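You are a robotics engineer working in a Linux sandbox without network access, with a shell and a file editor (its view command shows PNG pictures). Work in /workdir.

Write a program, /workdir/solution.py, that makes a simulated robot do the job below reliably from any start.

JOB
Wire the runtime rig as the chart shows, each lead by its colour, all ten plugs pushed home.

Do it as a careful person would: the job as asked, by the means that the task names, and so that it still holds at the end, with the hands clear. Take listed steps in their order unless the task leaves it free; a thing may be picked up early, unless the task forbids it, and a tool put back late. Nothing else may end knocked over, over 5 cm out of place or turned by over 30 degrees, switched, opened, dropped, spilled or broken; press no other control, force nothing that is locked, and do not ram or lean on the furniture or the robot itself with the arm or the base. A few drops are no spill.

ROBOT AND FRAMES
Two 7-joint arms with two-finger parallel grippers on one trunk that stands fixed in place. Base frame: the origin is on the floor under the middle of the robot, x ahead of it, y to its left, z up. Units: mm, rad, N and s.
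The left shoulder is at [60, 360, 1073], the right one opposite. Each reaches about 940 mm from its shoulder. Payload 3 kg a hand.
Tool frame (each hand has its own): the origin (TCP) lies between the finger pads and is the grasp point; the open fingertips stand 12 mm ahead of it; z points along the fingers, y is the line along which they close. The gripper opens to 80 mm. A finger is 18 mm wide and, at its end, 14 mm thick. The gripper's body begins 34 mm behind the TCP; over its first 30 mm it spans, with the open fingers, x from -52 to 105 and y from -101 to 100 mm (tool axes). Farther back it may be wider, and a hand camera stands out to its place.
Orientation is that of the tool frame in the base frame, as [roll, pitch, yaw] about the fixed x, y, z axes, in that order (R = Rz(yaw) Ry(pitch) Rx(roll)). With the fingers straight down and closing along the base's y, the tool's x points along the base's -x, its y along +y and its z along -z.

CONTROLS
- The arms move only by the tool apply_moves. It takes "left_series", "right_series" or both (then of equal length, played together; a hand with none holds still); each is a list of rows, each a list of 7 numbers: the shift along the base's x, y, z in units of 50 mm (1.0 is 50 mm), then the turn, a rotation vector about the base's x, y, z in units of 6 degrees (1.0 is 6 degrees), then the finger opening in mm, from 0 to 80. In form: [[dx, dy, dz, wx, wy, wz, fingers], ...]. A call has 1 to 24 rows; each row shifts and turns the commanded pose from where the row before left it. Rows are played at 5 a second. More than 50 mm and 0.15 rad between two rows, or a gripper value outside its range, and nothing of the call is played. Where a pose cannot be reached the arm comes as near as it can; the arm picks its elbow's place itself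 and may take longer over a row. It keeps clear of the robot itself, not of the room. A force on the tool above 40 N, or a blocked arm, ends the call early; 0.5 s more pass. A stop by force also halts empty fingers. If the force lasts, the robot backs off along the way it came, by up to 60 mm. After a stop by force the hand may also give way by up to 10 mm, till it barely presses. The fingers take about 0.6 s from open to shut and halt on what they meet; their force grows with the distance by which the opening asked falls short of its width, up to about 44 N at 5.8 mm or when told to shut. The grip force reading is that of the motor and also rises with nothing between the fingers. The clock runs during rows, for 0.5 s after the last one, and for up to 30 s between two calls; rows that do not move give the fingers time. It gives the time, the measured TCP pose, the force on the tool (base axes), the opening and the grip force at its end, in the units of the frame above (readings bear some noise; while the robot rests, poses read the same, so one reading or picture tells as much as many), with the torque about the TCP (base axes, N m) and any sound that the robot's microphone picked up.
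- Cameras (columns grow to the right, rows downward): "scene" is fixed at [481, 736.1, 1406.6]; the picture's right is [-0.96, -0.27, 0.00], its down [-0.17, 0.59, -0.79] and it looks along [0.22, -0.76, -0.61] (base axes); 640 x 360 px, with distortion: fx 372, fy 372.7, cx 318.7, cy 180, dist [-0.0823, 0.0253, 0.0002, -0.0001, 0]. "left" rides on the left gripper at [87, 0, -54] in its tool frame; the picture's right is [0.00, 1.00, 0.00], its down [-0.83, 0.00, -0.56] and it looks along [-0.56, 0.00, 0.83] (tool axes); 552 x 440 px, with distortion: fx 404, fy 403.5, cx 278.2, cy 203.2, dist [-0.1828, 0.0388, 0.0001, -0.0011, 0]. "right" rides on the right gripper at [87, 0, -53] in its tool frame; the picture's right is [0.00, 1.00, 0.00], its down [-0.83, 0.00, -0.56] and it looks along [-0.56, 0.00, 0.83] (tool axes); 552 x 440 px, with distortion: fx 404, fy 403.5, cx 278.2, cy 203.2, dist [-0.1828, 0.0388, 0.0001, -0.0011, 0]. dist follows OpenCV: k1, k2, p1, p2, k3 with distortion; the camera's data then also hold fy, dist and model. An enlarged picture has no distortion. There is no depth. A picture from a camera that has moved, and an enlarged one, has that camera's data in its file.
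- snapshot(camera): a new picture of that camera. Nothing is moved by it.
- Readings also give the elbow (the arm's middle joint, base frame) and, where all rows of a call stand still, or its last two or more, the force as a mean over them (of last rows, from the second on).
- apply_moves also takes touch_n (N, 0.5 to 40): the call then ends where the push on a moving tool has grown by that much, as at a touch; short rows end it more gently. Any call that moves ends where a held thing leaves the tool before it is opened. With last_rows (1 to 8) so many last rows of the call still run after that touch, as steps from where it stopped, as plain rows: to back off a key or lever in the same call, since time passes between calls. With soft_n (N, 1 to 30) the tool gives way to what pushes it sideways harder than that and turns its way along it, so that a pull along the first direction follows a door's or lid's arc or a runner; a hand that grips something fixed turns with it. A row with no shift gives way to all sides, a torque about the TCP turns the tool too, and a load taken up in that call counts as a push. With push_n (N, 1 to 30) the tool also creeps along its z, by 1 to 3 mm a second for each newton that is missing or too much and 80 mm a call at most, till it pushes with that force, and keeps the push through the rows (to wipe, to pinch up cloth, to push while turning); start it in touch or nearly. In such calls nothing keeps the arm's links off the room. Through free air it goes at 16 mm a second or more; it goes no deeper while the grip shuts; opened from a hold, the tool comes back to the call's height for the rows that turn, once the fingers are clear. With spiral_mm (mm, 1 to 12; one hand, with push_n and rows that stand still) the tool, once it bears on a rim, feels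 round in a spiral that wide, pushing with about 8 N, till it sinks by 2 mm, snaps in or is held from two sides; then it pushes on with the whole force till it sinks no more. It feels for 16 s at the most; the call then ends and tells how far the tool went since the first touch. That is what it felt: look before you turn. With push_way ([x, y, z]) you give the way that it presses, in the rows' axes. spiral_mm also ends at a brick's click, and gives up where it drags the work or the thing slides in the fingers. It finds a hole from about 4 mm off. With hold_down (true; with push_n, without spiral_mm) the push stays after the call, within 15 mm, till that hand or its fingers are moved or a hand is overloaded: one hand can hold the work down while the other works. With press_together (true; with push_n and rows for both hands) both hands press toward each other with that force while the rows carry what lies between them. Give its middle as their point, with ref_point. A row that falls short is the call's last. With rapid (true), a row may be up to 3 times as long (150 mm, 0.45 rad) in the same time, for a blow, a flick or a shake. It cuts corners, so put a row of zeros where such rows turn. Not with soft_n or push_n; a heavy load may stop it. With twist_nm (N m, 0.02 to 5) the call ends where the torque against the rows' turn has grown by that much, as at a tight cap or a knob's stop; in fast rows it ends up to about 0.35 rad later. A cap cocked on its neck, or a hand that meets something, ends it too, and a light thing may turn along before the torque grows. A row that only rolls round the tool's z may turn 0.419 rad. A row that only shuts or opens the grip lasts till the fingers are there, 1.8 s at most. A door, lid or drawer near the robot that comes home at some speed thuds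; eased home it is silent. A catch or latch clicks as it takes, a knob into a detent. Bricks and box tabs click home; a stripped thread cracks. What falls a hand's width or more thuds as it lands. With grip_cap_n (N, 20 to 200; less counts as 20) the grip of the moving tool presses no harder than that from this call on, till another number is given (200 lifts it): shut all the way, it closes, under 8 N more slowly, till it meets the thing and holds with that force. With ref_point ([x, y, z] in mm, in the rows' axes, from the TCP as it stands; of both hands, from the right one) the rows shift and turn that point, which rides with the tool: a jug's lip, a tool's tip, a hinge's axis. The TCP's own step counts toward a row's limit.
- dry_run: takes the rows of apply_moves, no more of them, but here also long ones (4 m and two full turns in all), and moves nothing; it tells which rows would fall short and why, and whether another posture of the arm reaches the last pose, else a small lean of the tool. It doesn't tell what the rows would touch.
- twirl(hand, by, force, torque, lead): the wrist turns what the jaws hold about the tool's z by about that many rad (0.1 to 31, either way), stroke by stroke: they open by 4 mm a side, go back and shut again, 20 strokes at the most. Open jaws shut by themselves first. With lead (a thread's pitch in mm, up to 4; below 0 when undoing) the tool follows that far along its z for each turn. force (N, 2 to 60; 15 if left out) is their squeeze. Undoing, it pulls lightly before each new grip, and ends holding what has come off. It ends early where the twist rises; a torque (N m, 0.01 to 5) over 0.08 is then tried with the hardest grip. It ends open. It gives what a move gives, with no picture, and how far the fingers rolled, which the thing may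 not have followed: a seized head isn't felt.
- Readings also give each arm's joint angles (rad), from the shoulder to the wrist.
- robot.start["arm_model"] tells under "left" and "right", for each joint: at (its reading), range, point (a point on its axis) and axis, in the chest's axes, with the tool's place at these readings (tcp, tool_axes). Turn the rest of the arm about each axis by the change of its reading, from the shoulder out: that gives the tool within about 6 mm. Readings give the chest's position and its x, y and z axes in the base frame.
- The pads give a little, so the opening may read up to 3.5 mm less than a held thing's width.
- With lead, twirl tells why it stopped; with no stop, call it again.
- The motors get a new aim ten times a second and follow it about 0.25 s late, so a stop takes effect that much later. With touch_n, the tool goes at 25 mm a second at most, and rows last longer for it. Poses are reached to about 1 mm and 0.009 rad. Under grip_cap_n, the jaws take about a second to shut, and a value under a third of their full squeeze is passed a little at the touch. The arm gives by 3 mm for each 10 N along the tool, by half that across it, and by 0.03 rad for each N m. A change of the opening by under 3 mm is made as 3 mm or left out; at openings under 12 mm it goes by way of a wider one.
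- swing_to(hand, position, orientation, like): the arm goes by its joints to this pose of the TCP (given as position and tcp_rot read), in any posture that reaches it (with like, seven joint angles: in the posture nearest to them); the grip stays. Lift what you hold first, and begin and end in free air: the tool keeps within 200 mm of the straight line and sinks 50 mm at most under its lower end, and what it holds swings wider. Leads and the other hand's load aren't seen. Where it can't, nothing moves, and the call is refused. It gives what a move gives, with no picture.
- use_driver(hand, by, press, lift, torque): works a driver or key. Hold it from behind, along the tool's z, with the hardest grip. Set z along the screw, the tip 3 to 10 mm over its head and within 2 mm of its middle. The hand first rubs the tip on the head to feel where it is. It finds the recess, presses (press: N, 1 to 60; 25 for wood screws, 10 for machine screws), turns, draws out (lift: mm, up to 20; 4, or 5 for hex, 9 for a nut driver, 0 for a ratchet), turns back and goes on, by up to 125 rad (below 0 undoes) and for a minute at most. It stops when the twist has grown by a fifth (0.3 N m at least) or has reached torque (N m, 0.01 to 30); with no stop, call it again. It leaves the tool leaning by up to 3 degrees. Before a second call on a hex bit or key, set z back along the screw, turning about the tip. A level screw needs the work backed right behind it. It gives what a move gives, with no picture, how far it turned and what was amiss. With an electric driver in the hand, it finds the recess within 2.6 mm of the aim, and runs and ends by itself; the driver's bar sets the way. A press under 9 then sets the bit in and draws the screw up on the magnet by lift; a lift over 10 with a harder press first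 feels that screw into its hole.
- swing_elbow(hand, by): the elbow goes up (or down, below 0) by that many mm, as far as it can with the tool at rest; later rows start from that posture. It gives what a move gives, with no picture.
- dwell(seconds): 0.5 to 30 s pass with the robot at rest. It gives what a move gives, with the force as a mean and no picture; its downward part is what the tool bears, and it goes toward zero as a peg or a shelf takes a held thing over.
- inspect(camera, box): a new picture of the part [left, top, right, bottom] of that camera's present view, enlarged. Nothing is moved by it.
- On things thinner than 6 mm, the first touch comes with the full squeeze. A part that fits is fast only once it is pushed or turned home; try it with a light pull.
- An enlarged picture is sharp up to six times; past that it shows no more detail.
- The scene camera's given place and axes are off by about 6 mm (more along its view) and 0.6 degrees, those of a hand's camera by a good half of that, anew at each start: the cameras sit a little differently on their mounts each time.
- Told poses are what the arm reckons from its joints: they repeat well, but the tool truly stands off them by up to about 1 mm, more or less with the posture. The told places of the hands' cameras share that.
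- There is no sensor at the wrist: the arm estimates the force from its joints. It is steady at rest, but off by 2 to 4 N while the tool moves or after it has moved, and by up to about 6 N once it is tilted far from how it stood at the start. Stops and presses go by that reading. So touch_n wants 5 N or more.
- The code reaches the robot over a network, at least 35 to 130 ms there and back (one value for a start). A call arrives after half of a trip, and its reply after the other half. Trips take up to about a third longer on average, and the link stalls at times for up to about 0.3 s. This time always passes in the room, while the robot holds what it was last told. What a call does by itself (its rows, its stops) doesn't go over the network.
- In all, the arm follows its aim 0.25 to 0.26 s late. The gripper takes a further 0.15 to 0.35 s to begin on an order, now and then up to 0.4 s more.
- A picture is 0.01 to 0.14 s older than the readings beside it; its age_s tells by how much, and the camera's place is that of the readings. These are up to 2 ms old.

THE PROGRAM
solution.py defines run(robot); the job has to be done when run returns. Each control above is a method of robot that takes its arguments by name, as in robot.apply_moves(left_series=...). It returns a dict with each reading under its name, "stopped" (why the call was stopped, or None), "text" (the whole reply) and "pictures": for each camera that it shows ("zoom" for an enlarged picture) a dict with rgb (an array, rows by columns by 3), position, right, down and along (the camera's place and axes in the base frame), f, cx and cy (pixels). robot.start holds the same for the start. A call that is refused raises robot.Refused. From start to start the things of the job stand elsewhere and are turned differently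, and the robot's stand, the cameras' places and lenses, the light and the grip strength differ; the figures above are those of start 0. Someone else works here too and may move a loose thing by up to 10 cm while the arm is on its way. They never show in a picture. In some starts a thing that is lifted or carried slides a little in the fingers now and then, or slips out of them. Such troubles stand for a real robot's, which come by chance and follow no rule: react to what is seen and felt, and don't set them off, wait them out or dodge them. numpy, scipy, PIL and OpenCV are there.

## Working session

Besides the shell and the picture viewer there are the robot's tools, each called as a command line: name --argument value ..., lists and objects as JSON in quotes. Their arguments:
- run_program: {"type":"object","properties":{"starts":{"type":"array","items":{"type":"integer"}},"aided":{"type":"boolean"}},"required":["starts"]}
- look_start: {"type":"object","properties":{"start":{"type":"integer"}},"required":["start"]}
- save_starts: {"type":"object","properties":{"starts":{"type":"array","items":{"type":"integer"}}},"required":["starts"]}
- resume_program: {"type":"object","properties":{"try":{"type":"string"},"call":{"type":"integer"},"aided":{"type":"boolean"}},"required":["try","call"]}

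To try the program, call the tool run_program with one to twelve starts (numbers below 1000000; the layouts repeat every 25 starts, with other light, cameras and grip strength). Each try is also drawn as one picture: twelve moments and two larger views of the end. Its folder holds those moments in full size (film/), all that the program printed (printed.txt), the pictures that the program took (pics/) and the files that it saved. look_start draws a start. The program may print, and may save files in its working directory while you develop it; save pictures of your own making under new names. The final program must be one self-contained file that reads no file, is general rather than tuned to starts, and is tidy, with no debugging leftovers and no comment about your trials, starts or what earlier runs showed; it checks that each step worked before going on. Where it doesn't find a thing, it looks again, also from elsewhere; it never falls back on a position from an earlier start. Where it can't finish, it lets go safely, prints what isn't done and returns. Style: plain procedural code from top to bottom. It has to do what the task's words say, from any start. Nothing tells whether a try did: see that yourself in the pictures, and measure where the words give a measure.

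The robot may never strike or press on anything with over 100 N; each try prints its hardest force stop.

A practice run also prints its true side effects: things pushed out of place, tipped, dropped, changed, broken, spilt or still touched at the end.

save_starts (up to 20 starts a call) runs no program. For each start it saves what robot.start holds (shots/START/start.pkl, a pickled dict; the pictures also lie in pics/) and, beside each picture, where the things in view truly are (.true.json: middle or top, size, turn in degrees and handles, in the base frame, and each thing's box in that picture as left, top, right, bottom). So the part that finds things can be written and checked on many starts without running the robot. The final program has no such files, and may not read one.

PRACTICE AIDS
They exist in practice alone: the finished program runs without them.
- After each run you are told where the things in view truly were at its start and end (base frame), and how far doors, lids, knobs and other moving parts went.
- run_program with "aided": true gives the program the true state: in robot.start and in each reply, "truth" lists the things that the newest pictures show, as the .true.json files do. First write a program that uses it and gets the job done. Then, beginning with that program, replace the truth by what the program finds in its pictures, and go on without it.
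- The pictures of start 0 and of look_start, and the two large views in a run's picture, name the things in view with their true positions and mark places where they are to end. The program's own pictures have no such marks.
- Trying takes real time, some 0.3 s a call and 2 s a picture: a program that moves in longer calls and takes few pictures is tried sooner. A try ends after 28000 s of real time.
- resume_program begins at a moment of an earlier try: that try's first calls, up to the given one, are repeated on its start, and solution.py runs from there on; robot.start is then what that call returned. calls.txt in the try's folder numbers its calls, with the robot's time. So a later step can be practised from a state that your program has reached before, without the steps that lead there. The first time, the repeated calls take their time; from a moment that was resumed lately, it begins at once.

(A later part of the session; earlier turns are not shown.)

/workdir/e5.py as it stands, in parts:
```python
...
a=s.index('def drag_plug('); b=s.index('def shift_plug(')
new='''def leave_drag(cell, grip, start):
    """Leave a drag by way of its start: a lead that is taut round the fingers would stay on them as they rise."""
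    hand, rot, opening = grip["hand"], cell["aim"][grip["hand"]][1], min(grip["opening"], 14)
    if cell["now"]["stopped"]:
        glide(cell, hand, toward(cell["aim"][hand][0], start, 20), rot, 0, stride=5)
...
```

run_program --starts '[1400,2401,3402,4407,5413,6414,7416,8418,9420,10406,11411,12419]'

```text
start 1400: the program ran to its end; ended at 643 s after 540 calls; force stops 1, the hardest at 40 N; side effects: none; picture: runs/043_start1400/film.png
truly, at the start (base frame, mm): black lead middle [557.0, 136.0, 744.0]; black plug middle [651.0, 181.0, 746.0], turned -81.0 degrees; black plug middle [658.0, 117.0, 746.0], turned -85.0 degrees; red lead middle [594.0, 326.0, 743.0]; red plug middle [697.0, 339.0, 746.0], turned -102.0 degrees; red plug middle [684.0, 274.0, 746.0], turned -102.0 degrees; yellow lead middle [613.0, 72.0, 743.0]; yellow plug middle [711.0, 52.0, 746.0], turned -120.0 degrees; yellow plug middle [678.0, -5.0, 746.0], turned -122.0 degrees; green lead middle [512.0, -197.0, 742.0]; green plug middle [614.0, -190.0, 746.0], turned -105.0 degrees; green plug middle [597.0, -253.0, 746.0], turned -105.0 degrees; white lead middle [591.0, -142.0, 743.0]; white plug middle [672.0, -93.0, 746.0], turned -67.0 degrees; white plug middle [698.0, -154.0, 746.0], turned -67.0 degrees; bench supply middle [850.0, 304.0, 795.0], turned -79.0 degrees
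truly, at the end (base frame, mm): black lead middle [679.0, 207.0, 766.0]; black plug middle [750.0, 313.0, 782.0], turned -78.0 degrees; black plug middle [779.0, 122.0, 782.0], turned -90.0 degrees; red lead middle [674.0, 203.0, 766.0]; red plug middle [760.0, 258.0, 782.0], turned -79.0 degrees; red plug middle [779.0, 176.0, 782.0], turned -90.0 degrees; yellow lead middle [682.0, 29.0, 764.0]; yellow plug middle [775.0, 67.0, 782.0], turned -89.0 degrees; yellow plug middle [774.0, -9.0, 782.0], turned -90.0 degrees; green lead middle [686.0, -139.0, 768.0]; green plug middle [777.0, -63.0, 782.0], turned -90.0 degrees; green plug middle [777.0, -214.0, 782.0], turned -90.0 degrees; white lead middle [688.0, -185.0, 766.0]; white plug middle [777.0, -118.0, 782.0], turned -89.0 degrees; white plug middle [777.0, -270.0, 782.0], turned -90.0 degrees; scrap tray middle [635.0, 675.0, 773.0], turned -90.0 degrees

start 2401: the program ran to its end; ended at 634 s after 492 calls; force stops 0; side effects: none; picture: runs/043_start2401/film.png
truly, at the start (base frame, mm): black lead middle [526.0, -21.0, 745.0]; black plug middle [616.0, 37.0, 746.0], turned -76.0 degrees; black plug middle [627.0, -30.0, 746.0], turned -74.0 degrees; red lead middle [526.0, 179.0, 743.0]; red plug middle [628.0, 197.0, 746.0], turned -98.0 degrees; red plug middle [619.0, 132.0, 746.0], turned -98.0 degrees; yellow lead middle [540.0, -101.0, 744.0]; yellow plug middle [638.0, -107.0, 746.0], turned -112.0 degrees; yellow plug middle [619.0, -168.0, 746.0], turned -113.0 degrees; green lead middle [527.0, -385.0, 743.0]; green plug middle [630.0, -386.0, 746.0], turned -110.0 degrees; green plug middle [608.0, -448.0, 746.0], turned -110.0 degrees; white lead middle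 [563.0, -214.0, 743.0]; white plug middle [665.0, -224.0, 746.0], turned -114.0 degrees; white plug middle [638.0, -284.0, 746.0], turned -114.0 degrees; bench supply middle [814.0, 140.0, 795.0], turned -86.0 degrees
truly, at the end (base frame, mm): black lead middle [639.0, 51.0, 766.0]; black plug middle [714.0, 160.0, 782.0], turned -85.0 degrees; black plug middle [729.0, -33.0, 782.0], turned -90.0 degrees; red lead middle [631.0, 56.0, 761.0]; red plug middle [719.0, 104.0, 782.0], turned -86.0 degrees; red plug middle [729.0, 21.0, 782.0], turned -90.0 degrees; yellow lead middle [654.0, -82.0, 766.0]; yellow plug middle [725.0, -87.0, 783.0], turned -93.0 degrees; yellow plug middle [725.0, -162.0, 782.0], turned -92.0 degrees; green lead middle [638.0, -296.0, 765.0]; green plug middle [727.0, -216.0, 782.0], turned -90.0 degrees; green plug middle [727.0, -355.0, 782.0], turned -89.0 degrees; white lead middle [639.0, -331.0, 762.0]; white plug middle [726.0, -270.0, 782.0], turned -90.0 degrees; white plug middle [728.0, -411.0, 782.0], turned -90.0 degrees; fume fan rotor middle [850.0, 434.0, 862.0], turned to 0.0 degrees (shut 0.0, open 360.0)
truly, parts that move: fume fan rotor turns from 0 (shut) to 360 (open) degrees: 0 at the start, 0 to 0 on the way, 0 at the end

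start 3402: the program ran to its end; ended at 655 s after 528 calls; force stops 0; side effects: none; picture: runs/043_start3402/film.png
truly, at the start (base frame, mm): black lead middle [634.0, 113.0, 745.0]; black plug middle [732.0, 156.0, 746.0], turned -86.0 degrees; black plug middle [731.0, 91.0, 746.0], turned -83.0 degrees; red lead middle [526.0, 191.0, 742.0]; red plug middle [618.0, 240.0, 746.0], turned -81.0 degrees; red plug middle [628.0, 175.0, 746.0], turned -81.0 degrees; yellow lead middle [573.0, 54.0, 744.0]; yellow plug middle [670.0, 32.0, 747.0], turned -124.0 degrees; yellow plug middle [644.0, -16.0, 746.0], turned -115.0 degrees; green lead middle [600.0, -235.0, 743.0]; green plug middle [699.0, -207.0, 746.0], turned -93.0 degrees; green plug middle [695.0, -273.0, 746.0], turned -93.0 degrees; white lead middle [585.0, -118.0, 743.0]; white plug middle [686.0, -103.0, 746.0], turned -100.0 degrees; white plug middle [675.0, -168.0, 746.0], turned -100.0 degrees; runtime logger middle [850.0, -232.0, 795.0], turned -90.0 degrees
truly, at the end (base frame, mm): black lead middle [683.0, 195.0, 768.0]; black plug middle [756.0, 304.0, 782.0], turned -81.0 degrees; black plug middle [779.0, 118.0, 782.0], turned -90.0 degrees; red lead middle [676.0, 200.0, 762.0]; red plug middle [765.0, 249.0, 782.0], turned -82.0 degrees; red plug middle [778.0, 172.0, 782.0], turned -90.0 degrees; yellow lead middle [703.0, 67.0, 766.0]; yellow plug middle [775.0, 64.0, 783.0], turned -91.0 degrees; yellow plug middle [775.0, -11.0, 782.0], turned -92.0 degrees; green lead middle [687.0, -138.0, 763.0]; green plug middle [777.0, -66.0, 782.0], turned -90.0 degrees; green plug middle [778.0, -204.0, 781.0], turned -90.0 degrees; white lead middle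 [696.0, -174.0, 764.0]; white plug middle [777.0, -120.0, 782.0], turned -90.0 degrees; white plug middle [777.0, -260.0, 782.0], turned -90.0 degrees; bench supply middle [857.0, 291.0, 795.0], turned -81.0 degrees

start 4407: the program ran to its end; ended at 630 s after 517 calls; force stops 0; side effects: none; picture: runs/043_start4407/film.png
truly, at the start (base frame, mm): black lead middle [581.0, 145.0, 744.0]; black plug middle [669.0, 200.0, 746.0], turned -77.0 degrees; black plug middle [684.0, 135.0, 746.0], turned -76.0 degrees; red lead middle [593.0, 332.0, 743.0]; red plug middle [697.0, 341.0, 746.0], turned -103.0 degrees; red plug middle [681.0, 277.0, 746.0], turned -103.0 degrees; yellow lead middle [570.0, 80.0, 744.0]; yellow plug middle [669.0, 60.0, 746.0], turned -120.0 degrees; yellow plug middle [635.0, 3.0, 746.0], turned -121.0 degrees; green lead middle [524.0, -246.0, 742.0]; green plug middle [602.0, -178.0, 746.0], turned -68.0 degrees; green plug middle [627.0, -240.0, 746.0], turned -68.0 degrees; white lead middle [607.0, -89.0, 743.0]; white plug middle [707.0, -66.0, 746.0], turned -96.0 degrees; white plug middle [700.0, -132.0, 746.0], turned -96.0 degrees; bench supply middle [875.0, 283.0, 795.0], turned -90.0 degrees
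truly, at the end (base frame, mm): black lead middle [695.0, 207.0, 767.0]; black plug middle [777.0, 311.0, 782.0], turned -89.0 degrees; black plug middle [779.0, 117.0, 782.0], turned -90.0 degrees; red lead middle [683.0, 212.0, 762.0]; red plug middle [778.0, 255.0, 782.0], turned -90.0 degrees; red plug middle [778.0, 171.0, 782.0], turned -90.0 degrees; yellow lead middle [707.0, 70.0, 765.0]; yellow plug middle [775.0, 64.0, 782.0], turned -93.0 degrees; yellow plug middle [774.0, -12.0, 782.0], turned -92.0 degrees; green lead middle [686.0, -137.0, 766.0]; green plug middle [777.0, -68.0, 782.0], turned -90.0 degrees; green plug middle [778.0, -203.0, 782.0], turned -90.0 degrees; white lead middle [686.0, -191.0, 765.0]; white plug middle [778.0, -122.0, 782.0], turned -90.0 degrees; white plug middle [777.0, -259.0, 782.0], turned -91.0 degrees; scrap tray middle [635.0, 675.0, 773.0], turned -90.0 degrees

start 5413: the program ran to its end; ended at 644 s after 500 calls; force stops 0; side effects: none; picture: runs/043_start5413/film.png
truly, at the start (base frame, mm): black lead middle [573.0, 101.0, 743.0]; black plug middle [672.0, 133.0, 746.0], turned -91.0 degrees; black plug middle [671.0, 67.0, 746.0], turned -91.0 degrees; red lead middle [504.0, 188.0, 743.0]; red plug middle [589.0, 248.0, 746.0], turned -74.0 degrees; red plug middle [608.0, 184.0, 746.0], turned -74.0 degrees; yellow lead middle [558.0, 6.0, 744.0]; yellow plug middle [657.0, 28.0, 746.0], turned -100.0 degrees; yellow plug middle [645.0, -37.0, 746.0], turned -100.0 degrees; green lead middle [547.0, -272.0, 743.0]; green plug middle [635.0, -219.0, 746.0], turned -78.0 degrees; green plug middle [649.0, -283.0, 746.0], turned -78.0 degrees; white lead middle [452.0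, -19.0, 741.0]; white plug middle [554.0, -24.0, 746.0], turned -112.0 degrees; white plug middle [530.0, -86.0, 746.0], turned -112.0 degrees; bench supply middle [825.0, 233.0, 795.0], turned -90.0 degrees
truly, at the end (base frame, mm): black lead middle [643.0, 163.0, 768.0]; black plug middle [728.0, 261.0, 782.0], turned -89.0 degrees; black plug middle [727.0, 68.0, 782.0], turned -90.0 degrees; red lead middle [632.0, 163.0, 764.0]; red plug middle [727.0, 205.0, 782.0], turned -90.0 degrees; red plug middle [729.0, 122.0, 782.0], turned -90.0 degrees; yellow lead middle [633.0, -29.0, 764.0]; yellow plug middle [725.0, 14.0, 781.0], turned -90.0 degrees; yellow plug middle [724.0, -62.0, 782.0], turned -90.0 degrees; green lead middle [636.0, -187.0, 765.0]; green plug middle [728.0, -116.0, 782.0], turned -90.0 degrees; green plug middle [727.0, -253.0, 782.0], turned -91.0 degrees; white lead middle [636.0, -239.0, 763.0]; white plug middle [727.0, -171.0, 782.0], turned -90.0 degrees; white plug middle [727.0, -309.0, 782.0], turned -91.0 degrees; scrap tray middle [585.0, 625.0, 773.0], turned -90.0 degrees

start 6414: the program ran to its end; ended at 731 s after 574 calls; force stops 0; side effects: none; picture: runs/043_start6414/film.png
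truly, at the start (base frame, mm): black lead middle [615.0, 164.0, 743.0]; black plug middle [707.0, 211.0, 746.0], turned -81.0 degrees; black plug middle [717.0, 146.0, 746.0], turned -81.0 degrees; red lead middle [604.0, 280.0, 743.0]; red plug middle [680.0, 351.0, 746.0], turned -65.0 degrees; red plug middle [708.0, 291.0, 746.0], turned -65.0 degrees; yellow lead middle [580.0, -23.0, 743.0]; yellow plug middle [646.0, 54.0, 746.0], turned -60.0 degrees; yellow plug middle [679.0, -4.0, 746.0], turned -60.0 degrees; green lead middle [608.0, -225.0, 743.0]; green plug middle [709.0, -236.0, 746.0], turned -115.0 degrees; green plug middle [683.0, -297.0, 746.0], turned -116.0 degrees; white lead middle [641.0, -193.0, 744.0]; white plug middle [696.0, -106.0, 746.0], turned -51.0 degrees; white plug middle [737.0, -157.0, 746.0], turned -51.0 degrees; runtime logger middle [850.0, -232.0, 795.0], turned -90.0 degrees
truly, at the end (base frame, mm): black lead middle [679.0, 210.0, 770.0]; black plug middle [748.0, 315.0, 782.0], turned -87.0 degrees; black plug middle [779.0, 118.0, 782.0], turned -90.0 degrees; red lead middle [670.0, 204.0, 763.0]; red plug middle [749.0, 259.0, 782.0], turned -87.0 degrees; red plug middle [779.0, 172.0, 782.0], turned -90.0 degrees; yellow lead middle [683.0, 25.0, 763.0]; yellow plug middle [776.0, 64.0, 781.0], turned -91.0 degrees; yellow plug middle [775.0, -13.0, 782.0], turned -90.0 degrees; green lead middle [689.0, -147.0, 764.0]; green plug middle [778.0, -67.0, 782.0], turned -90.0 degrees; green plug middle [777.0, -203.0, 781.0], turned -90.0 degrees; white lead middle [689.0, -181.0, 761.0]; white plug middle [777.0, -121.0, 782.0], turned -90.0 degrees; white plug middle [777.0, -259.0, 782.0], turned -91.0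 degrees; bench supply middle [846.0, 292.0, 795.0], turned -87.0 degrees

start 7416: the program ran to its end; ended at 706 s after 576 calls; force stops 0; side effects: none; picture: runs/043_start7416/film.png
truly, at the start (base frame, mm): black lead middle [582.0, 164.0, 743.0]; black plug middle [682.0, 192.0, 746.0], turned -93.0 degrees; black plug middle [679.0, 126.0, 746.0], turned -93.0 degrees; red lead middle [601.0, 337.0, 743.0]; red plug middle [705.0, 347.0, 746.0], turned -103.0 degrees; red plug middle [690.0, 282.0, 746.0], turned -103.0 degrees; yellow lead middle [564.0, 31.0, 744.0]; yellow plug middle [666.0, 49.0, 746.0], turned -98.0 degrees; yellow plug middle [651.0, -17.0, 747.0], turned -99.0 degrees; green lead middle [554.0, -197.0, 743.0]; green plug middle [652.0, -167.0, 746.0], turned -92.0 degrees; green plug middle [650.0, -233.0, 746.0], turned -92.0 degrees; white lead middle [641.0, -14.0, 743.0]; white plug middle [743.0, -7.0, 746.0], turned -106.0 degrees; white plug middle [726.0, -71.0, 746.0], turned -104.0 degrees; runtime logger middle [828.0, -235.0, 795.0], turned -95.0 degrees
truly, at the end (base frame, mm): black lead middle [682.0, 202.0, 767.0]; black plug middle [758.0, 308.0, 782.0], turned -73.0 degrees; black plug middle [778.0, 118.0, 782.0], turned -91.0 degrees; red lead middle [680.0, 204.0, 764.0]; red plug middle [773.0, 254.0, 782.0], turned -73.0 degrees; red plug middle [777.0, 172.0, 782.0], turned -90.0 degrees; yellow lead middle [680.0, 26.0, 766.0]; yellow plug middle [774.0, 64.0, 782.0], turned -90.0 degrees; yellow plug middle [774.0, -13.0, 782.0], turned -90.0 degrees; green lead middle [686.0, -137.0, 765.0]; green plug middle [777.0, -67.0, 782.0], turned -90.0 degrees; green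 plug middle [778.0, -207.0, 782.0], turned -90.0 degrees; white lead middle [687.0, -193.0, 763.0]; white plug middle [776.0, -121.0, 782.0], turned -90.0 degrees; white plug middle [778.0, -263.0, 782.0], turned -90.0 degrees; bench supply middle [859.0, 309.0, 795.0], turned -73.0 degrees

start 8418: the program ran to its end; ended at 614 s after 458 calls; force stops 0; side effects: none; picture: runs/043_start8418/film.png
truly, at the start (base frame, mm): black lead middle [579.0, 7.0, 743.0]; black plug middle [666.0, 63.0, 746.0], turned -76.0 degrees; black plug middle [682.0, -1.0, 746.0], turned -76.0 degrees; red lead middle [559.0, 126.0, 743.0]; red plug middle [645.0, 184.0, 746.0], turned -74.0 degrees; red plug middle [663.0, 121.0, 746.0], turned -74.0 degrees; yellow lead middle [576.0, -140.0, 743.0]; yellow plug middle [651.0, -71.0, 746.0], turned -66.0 degrees; yellow plug middle [677.0, -132.0, 746.0], turned -66.0 degrees; green lead middle [612.0, -399.0, 743.0]; green plug middle [709.0, -366.0, 746.0], turned -90.0 degrees; green plug middle [709.0, -432.0, 746.0], turned -90.0 degrees; white lead middle [588.0, -298.0, 743.0]; white plug middle [670.0, -237.0, 746.0], turned -72.0 degrees; white plug middle [691.0, -300.0, 746.0], turned -72.0 degrees; bench supply middle [869.0, 134.0, 795.0], turned -86.0 degrees
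truly, at the end (base frame, mm): black lead middle [687.0, 58.0, 769.0]; black plug middle [770.0, 154.0, 782.0], turned -86.0 degrees; black plug middle [777.0, -32.0, 782.0], turned -91.0 degrees; red lead middle [681.0, 56.0, 761.0]; red plug middle [774.0, 98.0, 782.0], turned -86.0 degrees; red plug middle [778.0, 22.0, 782.0], turned -90.0 degrees; yellow lead middle [681.0, -125.0, 764.0]; yellow plug middle [774.0, -86.0, 782.0], turned -90.0 degrees; yellow plug middle [774.0, -163.0, 782.0], turned -90.0 degrees; green lead middle [688.0, -295.0, 763.0]; green plug middle [776.0, -217.0, 782.0], turned -90.0 degrees; green plug middle [777.0, -354.0, 782.0], turned -89.0 degrees; white lead middle [691.0, -325.0, 761.0]; white plug middle [777.0, -271.0, 782.0], turned -90.0 degrees; white plug middle [777.0, -410.0, 782.0], turned -90.0 degrees; fume fan middle [900.0, 430.0, 845.0], turned 180.0 degrees

start 9420: the program ran to its end; ended at 581 s after 460 calls; force stops 0; side effects: none; picture: runs/043_start9420/film.png
truly, at the start (base frame, mm): black lead middle [539.0, 126.0, 744.0]; black plug middle [639.0, 97.0, 746.0], turned -123.0 degrees; black plug middle [601.0, 43.0, 746.0], turned -125.0 degrees; red lead middle [532.0, 204.0, 744.0]; red plug middle [624.0, 253.0, 746.0], turned -81.0 degrees; red plug middle [634.0, 189.0, 746.0], turned -80.0 degrees; yellow lead middle [544.0, -72.0, 743.0]; yellow plug middle [643.0, -50.0, 746.0], turned -96.0 degrees; yellow plug middle [635.0, -115.0, 746.0], turned -96.0 degrees; green lead middle [531.0, -314.0, 743.0]; green plug middle [630.0, -284.0, 746.0], turned -92.0 degrees; green plug middle [627.0, -350.0, 746.0], turned -92.0 degrees; white lead middle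 [571.0, -184.0, 743.0]; white plug middle [667.0, -147.0, 746.0], turned -88.0 degrees; white plug middle [669.0, -213.0, 746.0], turned -88.0 degrees; runtime logger middle [800.0, -332.0, 795.0], turned -90.0 degrees
truly, at the end (base frame, mm): black lead middle [633.0, 110.0, 776.0]; black plug middle [729.0, 17.0, 782.0], turned 90.0 degrees; black plug middle [703.0, 216.0, 782.0], turned 92.0 degrees; red lead middle [621.0, 106.0, 765.0]; red plug middle [703.0, 160.0, 782.0], turned -88.0 degrees; red plug middle [728.0, 71.0, 782.0], turned -90.0 degrees; yellow lead middle [632.0, -74.0, 762.0]; yellow plug middle [725.0, -36.0, 781.0], turned -91.0 degrees; yellow plug middle [725.0, -113.0, 781.0], turned -90.0 degrees; green lead middle [637.0, -239.0, 765.0]; green plug middle [728.0, -167.0, 782.0], turned -90.0 degrees; green plug middle [727.0, -305.0, 782.0], turned -90.0 degrees; white lead middle [646.0, -275.0, 765.0]; white plug middle [728.0, -221.0, 782.0], turned -90.0 degrees; white plug middle [728.0, -360.0, 782.0], turned -90.0 degrees; fume fan rotor middle [850.0, 484.0, 862.0], turned to 0.0 degrees (shut 0.0, open 360.0)
truly, parts that move: fume fan rotor turns from 0 (shut) to 360 (open) degrees: 0 at the start, 0 to 0 on the way, 0 at the end

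start 10406: the program ran to its end; ended at 659 s after 523 calls; force stops 0; side effects: none; picture: runs/043_start10406/film.png
truly, at the start (base frame, mm): black lead middle [611.0, 108.0, 743.0]; black plug middle [714.0, 121.0, 746.0], turned -102.0 degrees; black plug middle [701.0, 56.0, 746.0], turned -102.0 degrees; red lead middle [572.0, 195.0, 744.0]; red plug middle [674.0, 175.0, 746.0], turned -120.0 degrees; red plug middle [640.0, 116.0, 747.0], turned -120.0 degrees; yellow lead middle [557.0, -43.0, 744.0]; yellow plug middle [647.0, 5.0, 746.0], turned -78.0 degrees; yellow plug middle [655.0, -53.0, 746.0], turned -78.0 degrees; green lead middle [578.0, -308.0, 743.0]; green plug middle [653.0, -238.0, 746.0], turned -65.0 degrees; green plug middle [680.0, -298.0, 746.0], turned -65.0 degrees; white lead middle [630.0, -53.0, 743.0]; white plug middle [723.0, -12.0, 746.0], turned -85.0 degrees; white plug middle [729.0, -78.0, 746.0], turned -84.0 degrees; bench supply middle [875.0, 233.0, 795.0], turned -90.0 degrees
truly, at the end (base frame, mm): black lead middle [694.0, 164.0, 767.0]; black plug middle [778.0, 261.0, 782.0], turned -89.0 degrees; black plug middle [779.0, 68.0, 782.0], turned -90.0 degrees; red lead middle [682.0, 163.0, 763.0]; red plug middle [778.0, 205.0, 782.0], turned -90.0 degrees; red plug middle [778.0, 122.0, 782.0], turned -90.0 degrees; yellow lead middle [682.0, -25.0, 766.0]; yellow plug middle [775.0, 14.0, 783.0], turned -89.0 degrees; yellow plug middle [775.0, -62.0, 782.0], turned -91.0 degrees; green lead middle [689.0, -194.0, 763.0]; green plug middle [777.0, -116.0, 782.0], turned -90.0 degrees; green plug middle [778.0, -259.0, 782.0], turned -90.0 degrees; white lead middle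 [694.0, -228.0, 763.0]; white plug middle [776.0, -170.0, 782.0], turned -90.0 degrees; white plug middle [778.0, -315.0, 782.0], turned -90.0 degrees; fume fan middle [900.0, 530.0, 845.0], turned 180.0 degrees

start 11411: the program ran to its end; ended at 617 s after 513 calls; force stops 0; side effects: none; picture: runs/043_start11411/film.png
truly, at the start (base frame, mm): black lead middle [636.0, 125.0, 743.0]; black plug middle [735.0, 162.0, 746.0], turned -84.0 degrees; black plug middle [734.0, 99.0, 746.0], turned -87.0 degrees; red lead middle [559.0, 343.0, 743.0]; red plug middle [660.0, 320.0, 746.0], turned -121.0 degrees; red plug middle [626.0, 263.0, 746.0], turned -121.0 degrees; yellow lead middle [603.0, 49.0, 743.0]; yellow plug middle [700.0, 45.0, 746.0], turned -111.0 degrees; yellow plug middle [687.0, -8.0, 746.0], turned -109.0 degrees; green lead middle [534.0, -152.0, 743.0]; green plug middle [625.0, -104.0, 746.0], turned -81.0 degrees; green plug middle [636.0, -168.0, 746.0], turned -81.0 degrees; white lead middle [634.0, -99.0, 743.0]; white plug middle [732.0, -68.0, 746.0], turned -91.0 degrees; white plug middle [730.0, -134.0, 746.0], turned -91.0 degrees; runtime logger middle [816.0, -233.0, 795.0], turned -89.0 degrees
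truly, at the end (base frame, mm): black lead middle [684.0, 208.0, 767.0]; black plug middle [759.0, 308.0, 782.0], turned -91.0 degrees; black plug middle [778.0, 117.0, 782.0], turned -90.0 degrees; red lead middle [673.0, 206.0, 763.0]; red plug middle [759.0, 252.0, 782.0], turned -90.0 degrees; red plug middle [778.0, 171.0, 782.0], turned -90.0 degrees; yellow lead middle [681.0, 26.0, 763.0]; yellow plug middle [774.0, 63.0, 782.0], turned -89.0 degrees; yellow plug middle [775.0, -13.0, 782.0], turned -90.0 degrees; green lead middle [685.0, -134.0, 767.0]; green plug middle [777.0, -67.0, 782.0], turned -90.0 degrees; green plug middle [777.0, -204.0, 782.0], turned -92.0 degrees; white lead middle [686.0, -191.0, 765.0]; white plug middle [777.0, -121.0, 782.0], turned -90.0 degrees; white plug middle [777.0, -260.0, 782.0], turned -91.0 degrees; bench supply middle [856.0, 279.0, 795.0], turned -90.0 degrees

start 12419: the program ran to its end; ended at 546 s after 452 calls; force stops 0; side effects: none; picture: runs/043_start12419/film.png
truly, at the start (base frame, mm): black lead middle [538.0, 132.0, 744.0]; black plug middle [637.0, 166.0, 746.0], turned -94.0 degrees; black plug middle [633.0, 101.0, 746.0], turned -94.0 degrees; red lead middle [434.0, 123.0, 743.0]; red plug middle [522.0, 180.0, 746.0], turned -76.0 degrees; red plug middle [538.0, 116.0, 746.0], turned -76.0 degrees; yellow lead middle [508.0, 40.0, 743.0]; yellow plug middle [609.0, 28.0, 746.0], turned -116.0 degrees; yellow plug middle [580.0, -31.0, 746.0], turned -116.0 degrees; green lead middle [413.0, -255.0, 742.0]; green plug middle [516.0, -247.0, 746.0], turned -105.0 degrees; green plug middle [499.0, -311.0, 746.0], turned -104.0 degrees; white lead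 middle [467.0, -81.0, 743.0]; white plug middle [569.0, -93.0, 746.0], turned -116.0 degrees; white plug middle [540.0, -153.0, 746.0], turned -116.0 degrees; runtime logger middle [715.0, -281.0, 795.0], turned -91.0 degrees
truly, at the end (base frame, mm): black lead middle [593.0, 161.0, 770.0]; black plug middle [678.0, 261.0, 782.0], turned -90.0 degrees; black plug middle [678.0, 67.0, 782.0], turned -90.0 degrees; red lead middle [582.0, 161.0, 763.0]; red plug middle [676.0, 205.0, 782.0], turned -90.0 degrees; red plug middle [679.0, 121.0, 782.0], turned -90.0 degrees; yellow lead middle [582.0, -24.0, 765.0]; yellow plug middle [675.0, 13.0, 782.0], turned -90.0 degrees; yellow plug middle [675.0, -63.0, 782.0], turned -90.0 degrees; green lead middle [585.0, -185.0, 767.0]; green plug middle [677.0, -117.0, 782.0], turned -90.0 degrees; green plug middle [677.0, -254.0, 782.0], turned -91.0 degrees; white lead middle [586.0, -241.0, 765.0]; white plug middle [676.0, -171.0, 782.0], turned -90.0 degrees; white plug middle [678.0, -310.0, 782.0], turned -90.0 degrees; fume fan middle [800.0, 530.0, 845.0], turned 180.0 degrees
```

```bash
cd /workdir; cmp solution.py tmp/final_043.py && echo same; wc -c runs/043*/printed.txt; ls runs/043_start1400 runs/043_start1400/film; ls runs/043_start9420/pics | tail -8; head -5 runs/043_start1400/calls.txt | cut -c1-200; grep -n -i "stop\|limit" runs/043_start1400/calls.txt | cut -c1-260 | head
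```

```text
same
0 runs/043_start10406/printed.txt
0 runs/043_start11411/printed.txt
0 runs/043_start12419/printed.txt
0 runs/043_start1400/printed.txt
0 runs/043_start2401/printed.txt
0 runs/043_start3402/printed.txt
0 runs/043_start4407/printed.txt
0 runs/043_start5413/printed.txt
0 runs/043_start6414/printed.txt
0 runs/043_start7416/printed.txt
0 runs/043_start8418/printed.txt
0 runs/043_start9420/printed.txt
0 total
runs/043_start1400:
calls.txt
film
film.png
pics
printed.txt
solution.py

runs/043_start1400/film:
00_0s.png
01_23s.png
02_64s.png
03_87s.png
04_112s.png
05_159s.png
06_202s.png
07_280s.png
08_346s.png
09_428s.png
10_587s.png
11_643s.png
497_right.json
497_right.png
499_right.json
499_right.png
502_left.json
502_left.png
504_left.json
504_left.png
1 1.6 s apply_moves
2 1.6 s snapshot
3 5.3 s apply_moves
4 5.3 s snapshot
5 12.7 s swing_to
```

```bash
cd /workdir && python3 - <<'EOF'
import cv2,glob,numpy as np,os,re
rows=[]
for r in ['9420','1400','4407']:
    fs=sorted(glob.glob(f'runs/043_start{r}/pics/*.png'),key=lambda f:int(os.path.basename(f).split('_')[0]))[-4:]
    ims=[]
    for f in fs[::-1]:
        im=cv2.imread(f)[20:330]; cv2.putText(im,r+' '+os.path.basename(f),(4,300),0,.6,(0,255,255),2); ims.append(cv2.resize(im,None,fx=.85,fy=.85,interpolation=cv2.INTER_AREA))
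    rows.append(np.hstack(ims))
cv2.imwrite('tmp/a.png',np.vstack(rows))
EOF
```

```text
(no output)
```

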